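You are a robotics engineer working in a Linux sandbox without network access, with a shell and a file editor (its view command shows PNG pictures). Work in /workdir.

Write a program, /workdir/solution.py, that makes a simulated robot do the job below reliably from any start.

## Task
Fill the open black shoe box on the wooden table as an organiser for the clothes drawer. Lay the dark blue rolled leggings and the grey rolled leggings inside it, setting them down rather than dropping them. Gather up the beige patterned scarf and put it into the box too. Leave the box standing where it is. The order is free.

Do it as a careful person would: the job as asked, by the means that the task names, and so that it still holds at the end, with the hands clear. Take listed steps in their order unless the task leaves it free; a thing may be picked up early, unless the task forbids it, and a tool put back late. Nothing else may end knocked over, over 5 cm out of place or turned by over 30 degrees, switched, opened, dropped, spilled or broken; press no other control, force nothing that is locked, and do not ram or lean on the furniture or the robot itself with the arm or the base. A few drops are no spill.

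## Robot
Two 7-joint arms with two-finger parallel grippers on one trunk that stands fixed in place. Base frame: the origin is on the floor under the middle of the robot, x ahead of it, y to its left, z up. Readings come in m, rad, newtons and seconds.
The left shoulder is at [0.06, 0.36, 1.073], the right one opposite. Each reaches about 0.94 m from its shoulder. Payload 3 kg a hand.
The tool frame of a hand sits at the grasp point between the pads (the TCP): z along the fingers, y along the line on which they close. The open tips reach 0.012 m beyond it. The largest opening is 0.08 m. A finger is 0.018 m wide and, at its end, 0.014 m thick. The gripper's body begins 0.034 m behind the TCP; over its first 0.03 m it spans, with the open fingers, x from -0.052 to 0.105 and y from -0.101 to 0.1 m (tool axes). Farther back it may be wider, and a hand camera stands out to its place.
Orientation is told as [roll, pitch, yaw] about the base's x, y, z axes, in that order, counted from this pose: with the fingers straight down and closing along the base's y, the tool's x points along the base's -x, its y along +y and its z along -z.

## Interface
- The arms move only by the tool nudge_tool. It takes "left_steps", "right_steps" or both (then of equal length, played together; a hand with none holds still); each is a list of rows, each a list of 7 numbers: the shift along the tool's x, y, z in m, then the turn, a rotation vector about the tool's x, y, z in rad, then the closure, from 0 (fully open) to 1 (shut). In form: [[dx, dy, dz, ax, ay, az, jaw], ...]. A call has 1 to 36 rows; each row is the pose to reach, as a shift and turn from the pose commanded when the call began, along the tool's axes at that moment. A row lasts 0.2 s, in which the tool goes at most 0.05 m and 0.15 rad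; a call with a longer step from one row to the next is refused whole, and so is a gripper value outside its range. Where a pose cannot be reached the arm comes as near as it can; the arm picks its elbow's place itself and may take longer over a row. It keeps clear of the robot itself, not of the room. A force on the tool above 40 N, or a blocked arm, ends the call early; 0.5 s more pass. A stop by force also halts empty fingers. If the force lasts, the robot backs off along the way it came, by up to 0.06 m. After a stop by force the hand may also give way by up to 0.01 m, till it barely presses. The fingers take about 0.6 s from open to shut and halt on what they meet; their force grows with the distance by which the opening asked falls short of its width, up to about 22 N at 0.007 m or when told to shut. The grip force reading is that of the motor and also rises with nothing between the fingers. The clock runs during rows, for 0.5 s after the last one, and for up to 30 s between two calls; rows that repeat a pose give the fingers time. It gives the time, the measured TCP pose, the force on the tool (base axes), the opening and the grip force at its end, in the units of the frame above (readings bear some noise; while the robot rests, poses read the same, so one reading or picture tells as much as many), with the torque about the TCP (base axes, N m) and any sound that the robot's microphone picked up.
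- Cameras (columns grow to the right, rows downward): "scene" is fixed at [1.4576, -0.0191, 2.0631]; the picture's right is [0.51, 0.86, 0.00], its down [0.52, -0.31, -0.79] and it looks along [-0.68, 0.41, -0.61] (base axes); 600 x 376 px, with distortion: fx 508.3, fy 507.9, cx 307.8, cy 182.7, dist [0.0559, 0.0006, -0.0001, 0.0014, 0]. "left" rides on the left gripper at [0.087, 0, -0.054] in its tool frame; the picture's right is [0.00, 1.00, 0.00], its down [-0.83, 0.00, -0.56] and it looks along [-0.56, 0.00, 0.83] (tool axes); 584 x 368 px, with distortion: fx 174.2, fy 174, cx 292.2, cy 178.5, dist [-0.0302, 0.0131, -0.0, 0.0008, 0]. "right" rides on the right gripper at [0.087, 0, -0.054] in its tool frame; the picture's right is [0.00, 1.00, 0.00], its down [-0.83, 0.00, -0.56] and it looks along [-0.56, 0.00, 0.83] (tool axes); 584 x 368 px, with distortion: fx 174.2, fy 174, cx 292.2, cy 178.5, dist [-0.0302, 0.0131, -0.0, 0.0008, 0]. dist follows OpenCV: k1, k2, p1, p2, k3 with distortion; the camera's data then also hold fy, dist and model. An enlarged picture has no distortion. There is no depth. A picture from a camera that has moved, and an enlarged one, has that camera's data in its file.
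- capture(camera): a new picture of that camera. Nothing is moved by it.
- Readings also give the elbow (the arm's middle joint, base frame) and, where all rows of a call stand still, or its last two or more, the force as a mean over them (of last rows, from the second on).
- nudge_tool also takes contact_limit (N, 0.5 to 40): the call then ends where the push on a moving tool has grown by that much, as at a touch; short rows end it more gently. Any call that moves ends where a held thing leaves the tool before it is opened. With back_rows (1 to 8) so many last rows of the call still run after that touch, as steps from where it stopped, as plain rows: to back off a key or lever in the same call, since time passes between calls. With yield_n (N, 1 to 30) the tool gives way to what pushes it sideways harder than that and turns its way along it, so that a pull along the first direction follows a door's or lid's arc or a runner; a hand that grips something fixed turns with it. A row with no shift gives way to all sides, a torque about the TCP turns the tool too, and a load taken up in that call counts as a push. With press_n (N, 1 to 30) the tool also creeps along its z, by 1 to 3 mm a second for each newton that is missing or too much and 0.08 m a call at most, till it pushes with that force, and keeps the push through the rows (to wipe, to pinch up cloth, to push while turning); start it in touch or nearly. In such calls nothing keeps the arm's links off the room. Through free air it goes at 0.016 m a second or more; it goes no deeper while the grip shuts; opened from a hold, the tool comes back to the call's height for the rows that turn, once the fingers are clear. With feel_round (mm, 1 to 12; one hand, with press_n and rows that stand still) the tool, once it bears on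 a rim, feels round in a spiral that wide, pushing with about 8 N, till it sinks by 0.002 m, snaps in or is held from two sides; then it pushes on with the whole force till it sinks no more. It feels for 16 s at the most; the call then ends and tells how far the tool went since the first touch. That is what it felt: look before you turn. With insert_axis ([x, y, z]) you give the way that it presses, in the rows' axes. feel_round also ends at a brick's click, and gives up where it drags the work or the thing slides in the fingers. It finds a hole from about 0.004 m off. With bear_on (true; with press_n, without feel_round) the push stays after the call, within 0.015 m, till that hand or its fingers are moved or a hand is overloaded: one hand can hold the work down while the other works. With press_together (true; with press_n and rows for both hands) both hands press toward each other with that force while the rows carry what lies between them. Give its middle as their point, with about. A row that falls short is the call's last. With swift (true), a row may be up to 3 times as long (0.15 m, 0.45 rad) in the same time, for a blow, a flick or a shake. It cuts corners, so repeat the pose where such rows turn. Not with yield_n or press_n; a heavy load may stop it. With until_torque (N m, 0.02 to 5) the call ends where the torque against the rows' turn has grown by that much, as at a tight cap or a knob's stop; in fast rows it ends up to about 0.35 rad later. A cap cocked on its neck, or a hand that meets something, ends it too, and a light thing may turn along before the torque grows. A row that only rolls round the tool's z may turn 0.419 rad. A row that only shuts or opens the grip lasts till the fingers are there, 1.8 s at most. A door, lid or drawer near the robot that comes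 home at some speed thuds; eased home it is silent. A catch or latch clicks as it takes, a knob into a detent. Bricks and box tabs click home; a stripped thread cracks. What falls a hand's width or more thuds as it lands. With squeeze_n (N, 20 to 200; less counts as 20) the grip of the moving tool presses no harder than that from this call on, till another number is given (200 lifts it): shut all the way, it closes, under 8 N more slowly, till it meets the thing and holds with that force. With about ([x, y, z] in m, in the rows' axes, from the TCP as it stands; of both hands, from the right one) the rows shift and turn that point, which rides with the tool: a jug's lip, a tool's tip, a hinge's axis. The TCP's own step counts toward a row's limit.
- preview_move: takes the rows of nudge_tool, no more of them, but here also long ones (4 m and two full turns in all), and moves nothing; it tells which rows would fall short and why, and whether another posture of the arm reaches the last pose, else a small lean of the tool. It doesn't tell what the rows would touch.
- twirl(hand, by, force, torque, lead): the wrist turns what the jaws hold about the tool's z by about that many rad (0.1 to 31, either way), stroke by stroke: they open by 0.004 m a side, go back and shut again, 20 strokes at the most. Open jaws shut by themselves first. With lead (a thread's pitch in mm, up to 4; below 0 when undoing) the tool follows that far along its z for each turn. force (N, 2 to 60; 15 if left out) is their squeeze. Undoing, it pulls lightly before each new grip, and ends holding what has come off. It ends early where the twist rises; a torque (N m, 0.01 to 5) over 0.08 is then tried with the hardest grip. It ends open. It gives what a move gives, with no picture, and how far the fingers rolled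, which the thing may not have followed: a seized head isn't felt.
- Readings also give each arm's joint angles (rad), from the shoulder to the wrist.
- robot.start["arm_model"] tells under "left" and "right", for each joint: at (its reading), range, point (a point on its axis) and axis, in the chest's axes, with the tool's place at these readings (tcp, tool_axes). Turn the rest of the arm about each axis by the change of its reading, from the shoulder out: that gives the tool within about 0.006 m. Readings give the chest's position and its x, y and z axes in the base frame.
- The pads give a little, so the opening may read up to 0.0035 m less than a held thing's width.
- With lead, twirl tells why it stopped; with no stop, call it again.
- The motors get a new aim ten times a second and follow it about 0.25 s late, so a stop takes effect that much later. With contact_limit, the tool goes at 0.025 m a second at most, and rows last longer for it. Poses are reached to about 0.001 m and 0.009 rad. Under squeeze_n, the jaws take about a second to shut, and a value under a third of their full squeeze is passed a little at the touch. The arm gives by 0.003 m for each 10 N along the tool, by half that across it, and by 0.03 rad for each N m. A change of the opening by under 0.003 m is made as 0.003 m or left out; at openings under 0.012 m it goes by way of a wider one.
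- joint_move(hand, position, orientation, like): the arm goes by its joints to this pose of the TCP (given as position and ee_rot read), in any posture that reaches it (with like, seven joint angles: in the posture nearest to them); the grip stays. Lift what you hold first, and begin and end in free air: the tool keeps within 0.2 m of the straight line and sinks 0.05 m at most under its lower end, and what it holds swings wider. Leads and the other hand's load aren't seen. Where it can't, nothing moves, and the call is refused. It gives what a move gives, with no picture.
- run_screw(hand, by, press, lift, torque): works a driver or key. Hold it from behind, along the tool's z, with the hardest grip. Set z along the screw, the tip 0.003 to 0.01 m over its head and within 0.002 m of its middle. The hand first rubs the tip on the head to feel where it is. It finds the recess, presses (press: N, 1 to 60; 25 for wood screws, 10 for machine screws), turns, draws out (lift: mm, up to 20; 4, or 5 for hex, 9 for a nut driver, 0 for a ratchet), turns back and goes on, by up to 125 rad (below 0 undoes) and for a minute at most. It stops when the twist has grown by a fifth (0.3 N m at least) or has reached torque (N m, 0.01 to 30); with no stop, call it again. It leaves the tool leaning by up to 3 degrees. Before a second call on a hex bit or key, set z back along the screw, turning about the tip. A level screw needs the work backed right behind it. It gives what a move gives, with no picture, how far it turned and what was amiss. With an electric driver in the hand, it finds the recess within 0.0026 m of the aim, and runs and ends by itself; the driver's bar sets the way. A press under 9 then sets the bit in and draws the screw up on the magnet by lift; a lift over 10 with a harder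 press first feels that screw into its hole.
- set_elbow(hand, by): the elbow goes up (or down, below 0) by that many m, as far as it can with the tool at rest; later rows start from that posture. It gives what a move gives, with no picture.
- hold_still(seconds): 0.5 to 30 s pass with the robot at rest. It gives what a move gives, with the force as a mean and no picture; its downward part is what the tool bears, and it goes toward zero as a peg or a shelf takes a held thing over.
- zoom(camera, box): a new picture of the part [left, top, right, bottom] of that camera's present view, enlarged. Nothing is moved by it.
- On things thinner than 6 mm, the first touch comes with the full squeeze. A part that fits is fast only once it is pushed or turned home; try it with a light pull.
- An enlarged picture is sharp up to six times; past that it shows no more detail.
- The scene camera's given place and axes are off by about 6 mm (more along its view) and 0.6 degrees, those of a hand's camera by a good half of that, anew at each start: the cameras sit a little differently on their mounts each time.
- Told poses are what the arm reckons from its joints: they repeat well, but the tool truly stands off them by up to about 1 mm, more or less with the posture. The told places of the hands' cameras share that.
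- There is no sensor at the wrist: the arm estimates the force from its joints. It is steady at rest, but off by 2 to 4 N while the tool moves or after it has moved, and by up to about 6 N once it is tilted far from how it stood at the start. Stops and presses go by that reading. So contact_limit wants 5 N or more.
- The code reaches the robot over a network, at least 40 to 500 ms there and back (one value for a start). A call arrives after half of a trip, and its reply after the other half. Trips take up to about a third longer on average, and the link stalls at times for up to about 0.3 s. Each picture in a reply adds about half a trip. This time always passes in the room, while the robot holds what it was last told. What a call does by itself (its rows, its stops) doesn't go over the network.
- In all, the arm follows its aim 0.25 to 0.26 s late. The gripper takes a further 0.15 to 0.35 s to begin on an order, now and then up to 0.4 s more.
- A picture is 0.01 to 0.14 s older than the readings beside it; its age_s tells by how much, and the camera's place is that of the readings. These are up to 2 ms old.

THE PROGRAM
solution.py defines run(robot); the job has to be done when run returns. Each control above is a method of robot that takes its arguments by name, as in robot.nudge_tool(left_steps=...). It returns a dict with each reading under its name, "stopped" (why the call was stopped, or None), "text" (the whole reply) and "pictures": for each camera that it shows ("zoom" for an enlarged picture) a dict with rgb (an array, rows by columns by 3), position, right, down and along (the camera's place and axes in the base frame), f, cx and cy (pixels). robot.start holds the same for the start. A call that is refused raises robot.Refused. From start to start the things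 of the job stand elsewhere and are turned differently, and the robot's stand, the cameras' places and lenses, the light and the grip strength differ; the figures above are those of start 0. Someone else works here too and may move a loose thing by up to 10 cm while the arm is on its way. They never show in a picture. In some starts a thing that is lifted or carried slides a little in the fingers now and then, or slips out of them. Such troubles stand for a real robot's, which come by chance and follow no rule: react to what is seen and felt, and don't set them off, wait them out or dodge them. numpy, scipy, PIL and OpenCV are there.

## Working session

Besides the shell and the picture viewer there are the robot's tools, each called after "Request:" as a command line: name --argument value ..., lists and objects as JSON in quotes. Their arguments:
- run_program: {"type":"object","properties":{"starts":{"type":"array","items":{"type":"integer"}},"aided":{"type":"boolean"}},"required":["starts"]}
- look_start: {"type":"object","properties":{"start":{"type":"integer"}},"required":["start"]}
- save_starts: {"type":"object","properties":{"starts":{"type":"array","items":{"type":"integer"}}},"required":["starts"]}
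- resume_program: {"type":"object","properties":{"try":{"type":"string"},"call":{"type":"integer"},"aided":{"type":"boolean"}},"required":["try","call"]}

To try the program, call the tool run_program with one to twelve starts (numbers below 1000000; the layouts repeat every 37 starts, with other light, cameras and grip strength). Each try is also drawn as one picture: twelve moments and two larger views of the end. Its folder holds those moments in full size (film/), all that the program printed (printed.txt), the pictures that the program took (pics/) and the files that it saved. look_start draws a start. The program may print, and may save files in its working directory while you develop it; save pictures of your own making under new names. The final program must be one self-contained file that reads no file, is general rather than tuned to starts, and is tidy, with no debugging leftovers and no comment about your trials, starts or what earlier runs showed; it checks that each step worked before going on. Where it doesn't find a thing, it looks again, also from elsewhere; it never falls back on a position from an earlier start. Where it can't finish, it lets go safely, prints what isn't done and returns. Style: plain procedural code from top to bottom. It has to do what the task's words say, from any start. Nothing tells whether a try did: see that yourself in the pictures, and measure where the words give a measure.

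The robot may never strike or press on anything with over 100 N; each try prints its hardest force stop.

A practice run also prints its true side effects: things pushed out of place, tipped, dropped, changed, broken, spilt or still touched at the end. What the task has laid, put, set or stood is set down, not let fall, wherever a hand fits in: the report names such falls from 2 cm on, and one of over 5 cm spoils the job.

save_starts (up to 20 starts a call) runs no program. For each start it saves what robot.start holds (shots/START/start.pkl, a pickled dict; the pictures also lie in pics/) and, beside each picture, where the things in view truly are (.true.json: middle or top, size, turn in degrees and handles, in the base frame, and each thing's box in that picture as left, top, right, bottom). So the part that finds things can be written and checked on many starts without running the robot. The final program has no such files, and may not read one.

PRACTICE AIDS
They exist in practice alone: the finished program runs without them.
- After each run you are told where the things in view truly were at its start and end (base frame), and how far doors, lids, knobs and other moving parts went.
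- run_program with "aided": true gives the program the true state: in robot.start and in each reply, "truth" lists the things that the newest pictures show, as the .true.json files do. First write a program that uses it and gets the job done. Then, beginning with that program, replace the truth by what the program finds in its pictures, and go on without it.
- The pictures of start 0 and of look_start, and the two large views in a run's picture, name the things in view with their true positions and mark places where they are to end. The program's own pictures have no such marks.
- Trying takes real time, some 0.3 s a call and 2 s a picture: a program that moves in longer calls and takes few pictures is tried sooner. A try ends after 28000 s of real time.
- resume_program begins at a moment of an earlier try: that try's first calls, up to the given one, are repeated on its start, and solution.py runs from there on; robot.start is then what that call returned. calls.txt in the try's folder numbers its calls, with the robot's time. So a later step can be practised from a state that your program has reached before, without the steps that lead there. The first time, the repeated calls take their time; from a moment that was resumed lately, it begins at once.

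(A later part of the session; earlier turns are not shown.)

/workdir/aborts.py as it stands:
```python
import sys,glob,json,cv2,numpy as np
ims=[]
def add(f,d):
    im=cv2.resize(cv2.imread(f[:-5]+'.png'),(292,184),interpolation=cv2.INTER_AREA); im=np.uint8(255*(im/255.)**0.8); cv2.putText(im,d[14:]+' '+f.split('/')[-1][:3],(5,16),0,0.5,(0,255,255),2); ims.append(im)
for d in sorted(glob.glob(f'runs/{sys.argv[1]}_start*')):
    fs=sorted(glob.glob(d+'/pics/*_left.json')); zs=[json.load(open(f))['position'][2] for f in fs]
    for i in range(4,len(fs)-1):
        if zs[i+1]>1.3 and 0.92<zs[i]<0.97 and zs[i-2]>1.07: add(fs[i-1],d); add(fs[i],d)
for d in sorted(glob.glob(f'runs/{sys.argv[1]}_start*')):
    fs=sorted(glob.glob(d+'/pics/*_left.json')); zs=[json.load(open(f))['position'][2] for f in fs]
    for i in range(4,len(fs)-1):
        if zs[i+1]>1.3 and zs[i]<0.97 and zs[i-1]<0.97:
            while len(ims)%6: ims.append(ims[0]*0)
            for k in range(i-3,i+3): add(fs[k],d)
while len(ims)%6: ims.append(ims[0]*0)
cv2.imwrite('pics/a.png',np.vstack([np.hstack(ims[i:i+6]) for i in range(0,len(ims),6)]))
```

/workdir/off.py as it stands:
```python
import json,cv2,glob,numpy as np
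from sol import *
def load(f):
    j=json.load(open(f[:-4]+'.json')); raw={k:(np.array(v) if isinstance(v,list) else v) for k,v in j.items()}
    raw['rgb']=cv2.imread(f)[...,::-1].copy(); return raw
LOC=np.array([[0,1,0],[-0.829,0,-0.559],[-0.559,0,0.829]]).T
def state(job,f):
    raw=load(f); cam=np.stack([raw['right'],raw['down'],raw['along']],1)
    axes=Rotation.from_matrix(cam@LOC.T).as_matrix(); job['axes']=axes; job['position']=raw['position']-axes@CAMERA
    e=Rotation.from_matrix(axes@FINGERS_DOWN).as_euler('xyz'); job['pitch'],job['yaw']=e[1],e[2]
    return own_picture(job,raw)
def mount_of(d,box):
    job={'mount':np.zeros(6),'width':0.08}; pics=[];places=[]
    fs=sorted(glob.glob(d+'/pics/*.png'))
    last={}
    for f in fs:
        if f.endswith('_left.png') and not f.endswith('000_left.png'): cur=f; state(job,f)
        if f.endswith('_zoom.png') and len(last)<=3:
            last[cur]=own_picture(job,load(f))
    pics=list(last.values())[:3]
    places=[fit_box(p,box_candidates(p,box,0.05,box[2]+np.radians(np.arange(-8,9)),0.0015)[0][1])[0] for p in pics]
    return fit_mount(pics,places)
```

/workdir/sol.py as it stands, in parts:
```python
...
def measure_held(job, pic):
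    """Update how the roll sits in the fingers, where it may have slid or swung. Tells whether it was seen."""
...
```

View /workdir/pics/end_026.png

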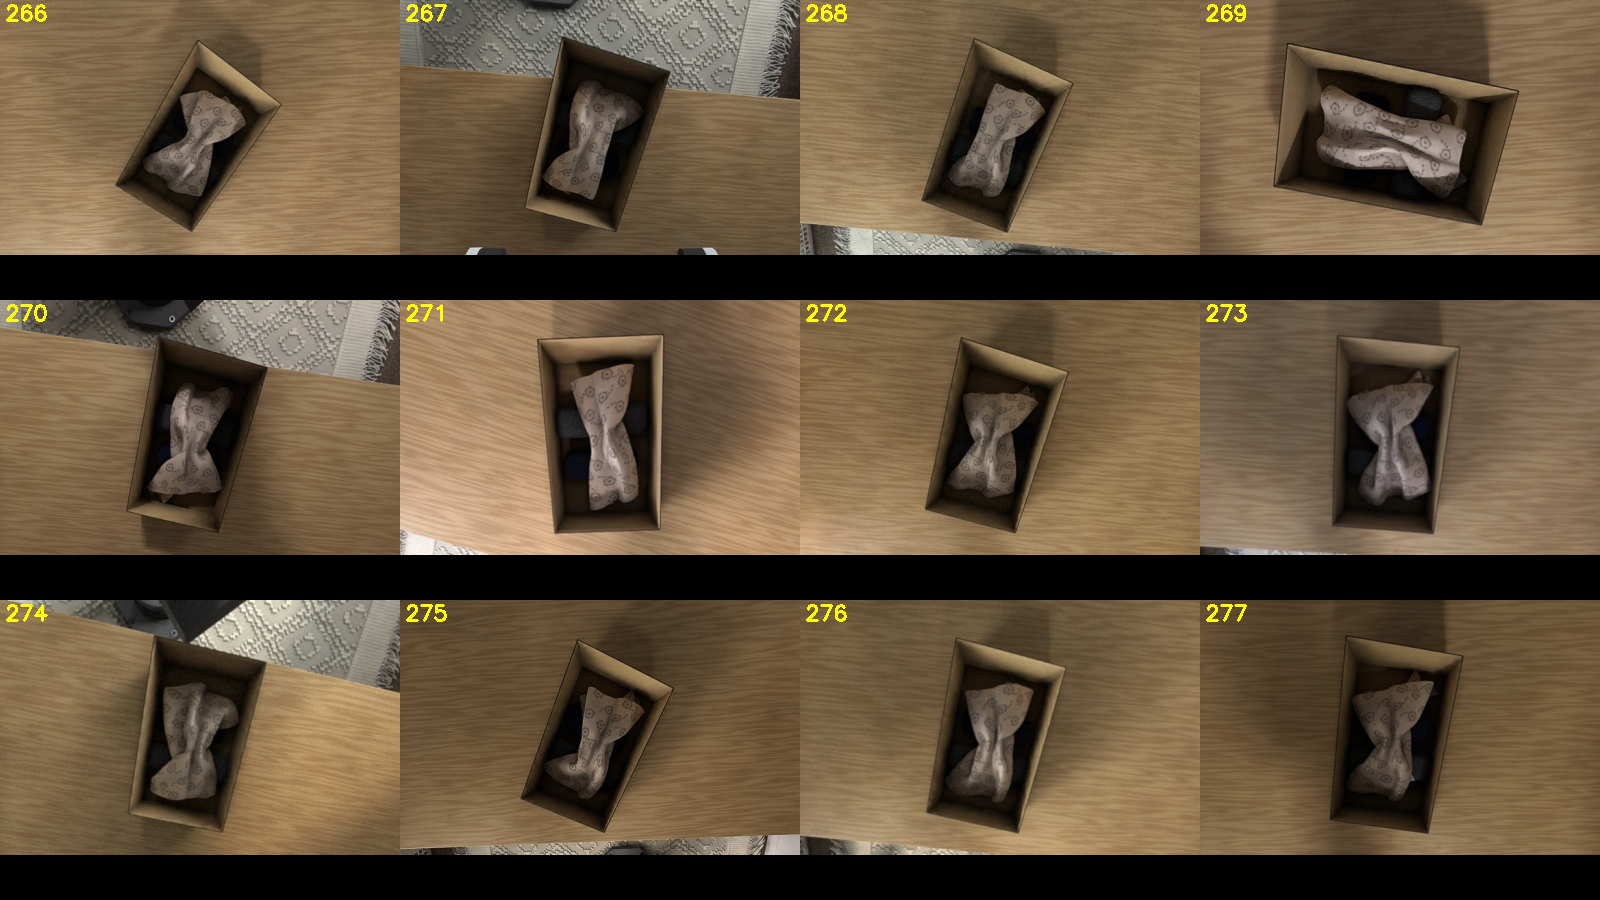

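View /workdir/pics/a.png

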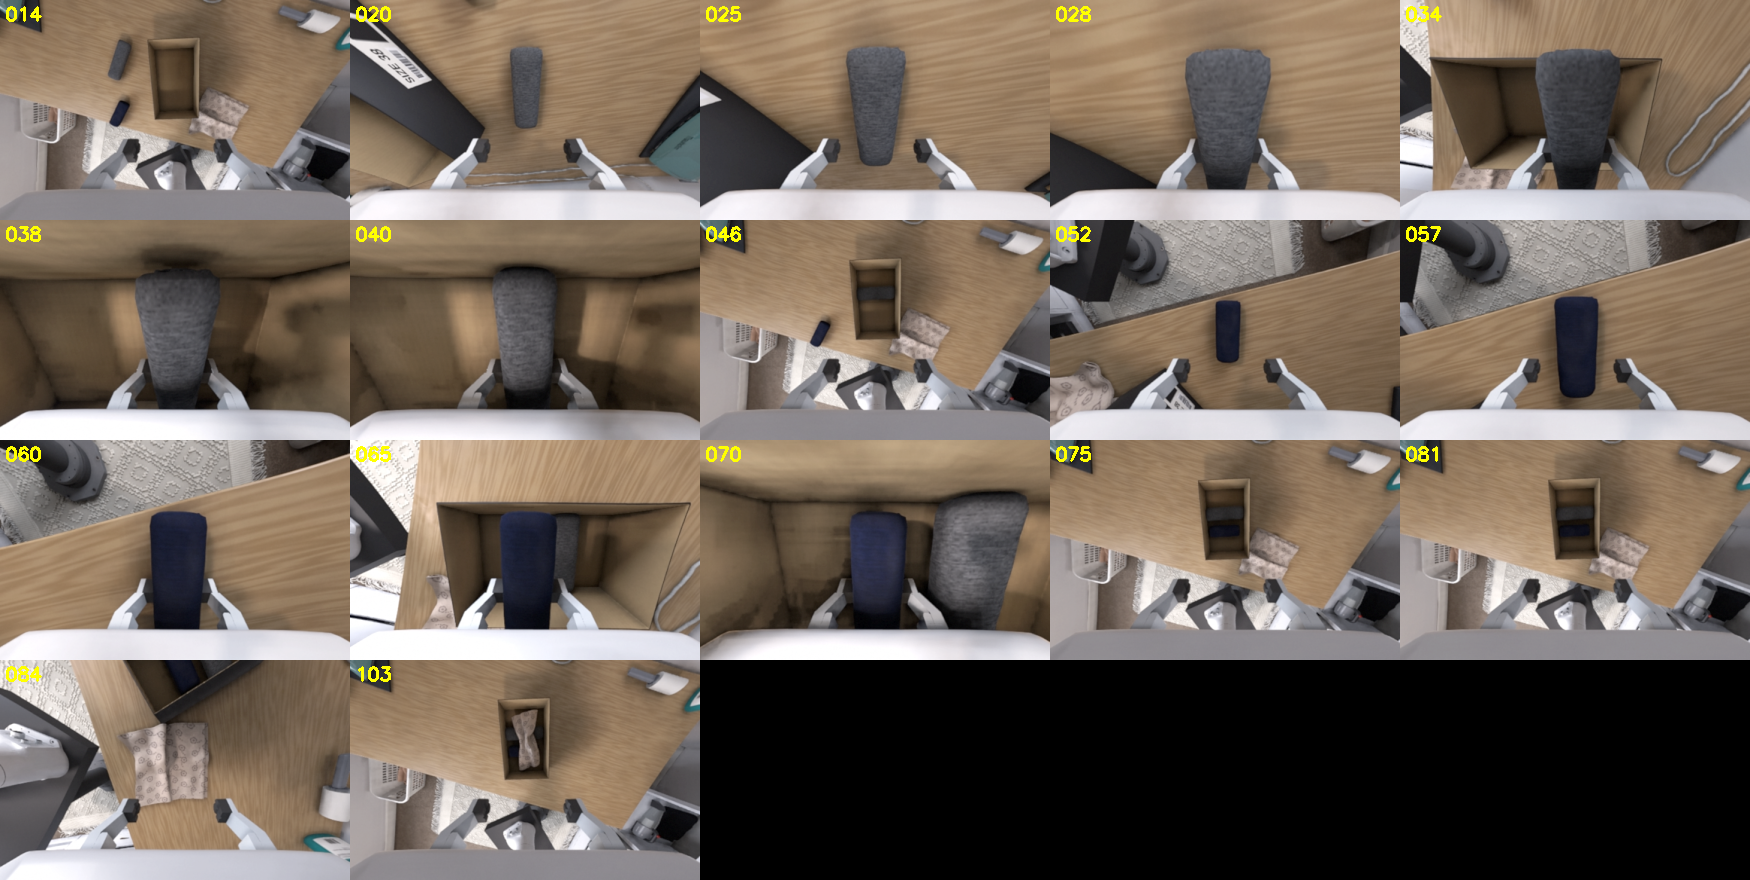

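```bash
cd /workdir; python aborts.py 026; cat > t39.py <<'E'
from off import *
from multiprocessing import Pool
def one(d):
    fs=sorted(glob.glob(d+'/pics/*_left.png')); zs=[json.load(open(f[:-4]+'.json'))['position'][2] for f in fs]
    out=[]
    for i in range(6,len(fs)-1):
        if zs[i]<0.91 and 0.92<zs[i-1]<0.97 and 0.98<zs[i+1]<1.1:
            job={'mount':np.zeros(6),'width':0.055}; pic=state(job,fs[i])
            c=pic['colour'][120:160,280:305,1].mean(); job['load']='blue' if c<-0.85 else 'grey'; job['width']=0.057 if job['load']=='grey' else 0.055
            job['held']=np.array([0,0,0,0,-job['pitch']]); measure_held(job,pic); h0=job['held'].copy(); k=i+1; worst=0
            while zs[k]<1.2:
                if measure_held(job,state(job,fs[k])): worst=max(worst,np.linalg.norm(job['held'][:3]-h0[:3]))
                k+=1
            out.append((job['load'],round(worst*1000)))
    return d[14:],out
if __name__=='__main__':
    for r in Pool(8).map(one,sorted(glob.glob('runs/025_*')+glob.glob('runs/026_*'))): print(r)
E
python t39.py; cmp sol.py solution.py && cmp solution.py runs/026_start277/solution.py && cmp solution.py runs/025_start255/solution.py && echo "final == tested"; grep -nE "open\(|pickle|truth|DEBUG|import " solution.py; awk 'length>120' solution.py | wc -l
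```

```text
('244', [('grey', 2), ('blue', 2)])
('255', [('grey', 1), ('blue', 1)])
('256', [('grey', 0), ('blue', 1)])
('257', [('grey', 1), ('blue', 3)])
('258', [('grey', 1), ('blue', 2)])
('259', [('grey', 3), ('blue', 5)])
('260', [('grey', 2), ('blue', 3)])
('261', [('grey', 3), ('blue', 2)])
('262', [('blue', 1), ('grey', 3)])
('263', [('blue', 3), ('grey', 5)])
('264', [('grey', 1), ('blue', 1)])
('265', [('grey', 4), ('blue', 1)])
('266', [('grey', 1), ('blue', 2)])
('267', [('grey', 2), ('blue', 2)])
('268', [('grey', 2), ('blue', 1)])
('269', [('grey', 1), ('blue', 1)])
('270', [('grey', 2), ('blue', 3)])
('271', [('grey', 10), ('blue', 2)])
('272', [('grey', 1), ('blue', 1)])
('273', [('grey', 3), ('blue', 1)])
('274', [('grey', 1), ('blue', 1)])
('275', [('grey', 2), ('blue', 2)])
('276', [('grey', 3), ('blue', 1)])
('277', [('grey', 1), ('blue', 3)])
final == tested
2:import itertools
4:import cv2
5:import numpy as np
6:from scipy.ndimage import gaussian_filter1d, maximum_filter
7:from scipy.optimize import least_squares
8:from scipy.spatial.transform import Rotation
0
```

View /workdir/pics/a.png

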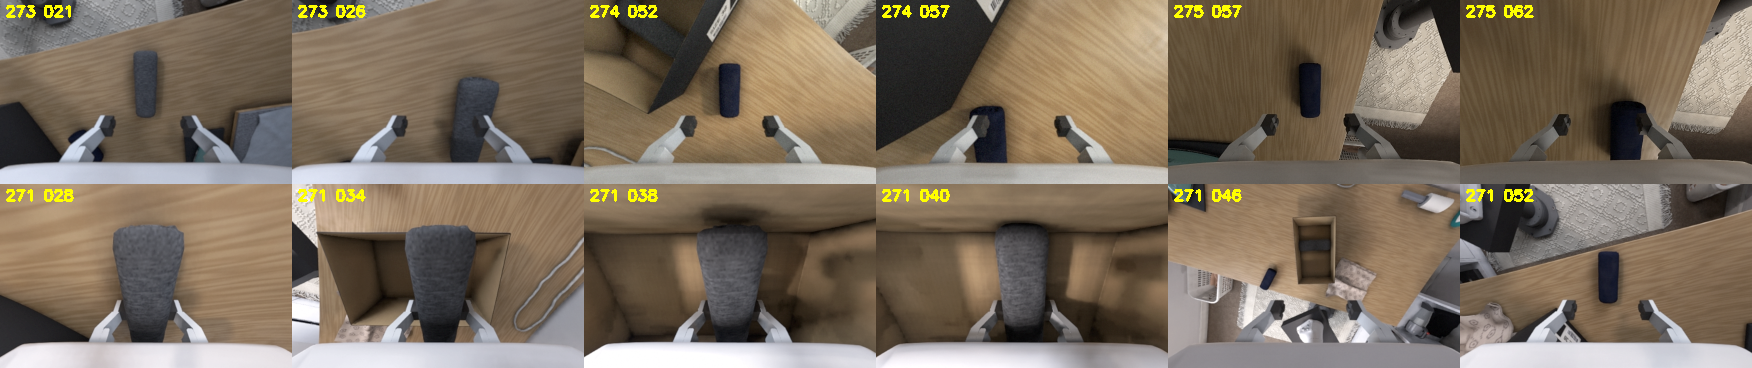

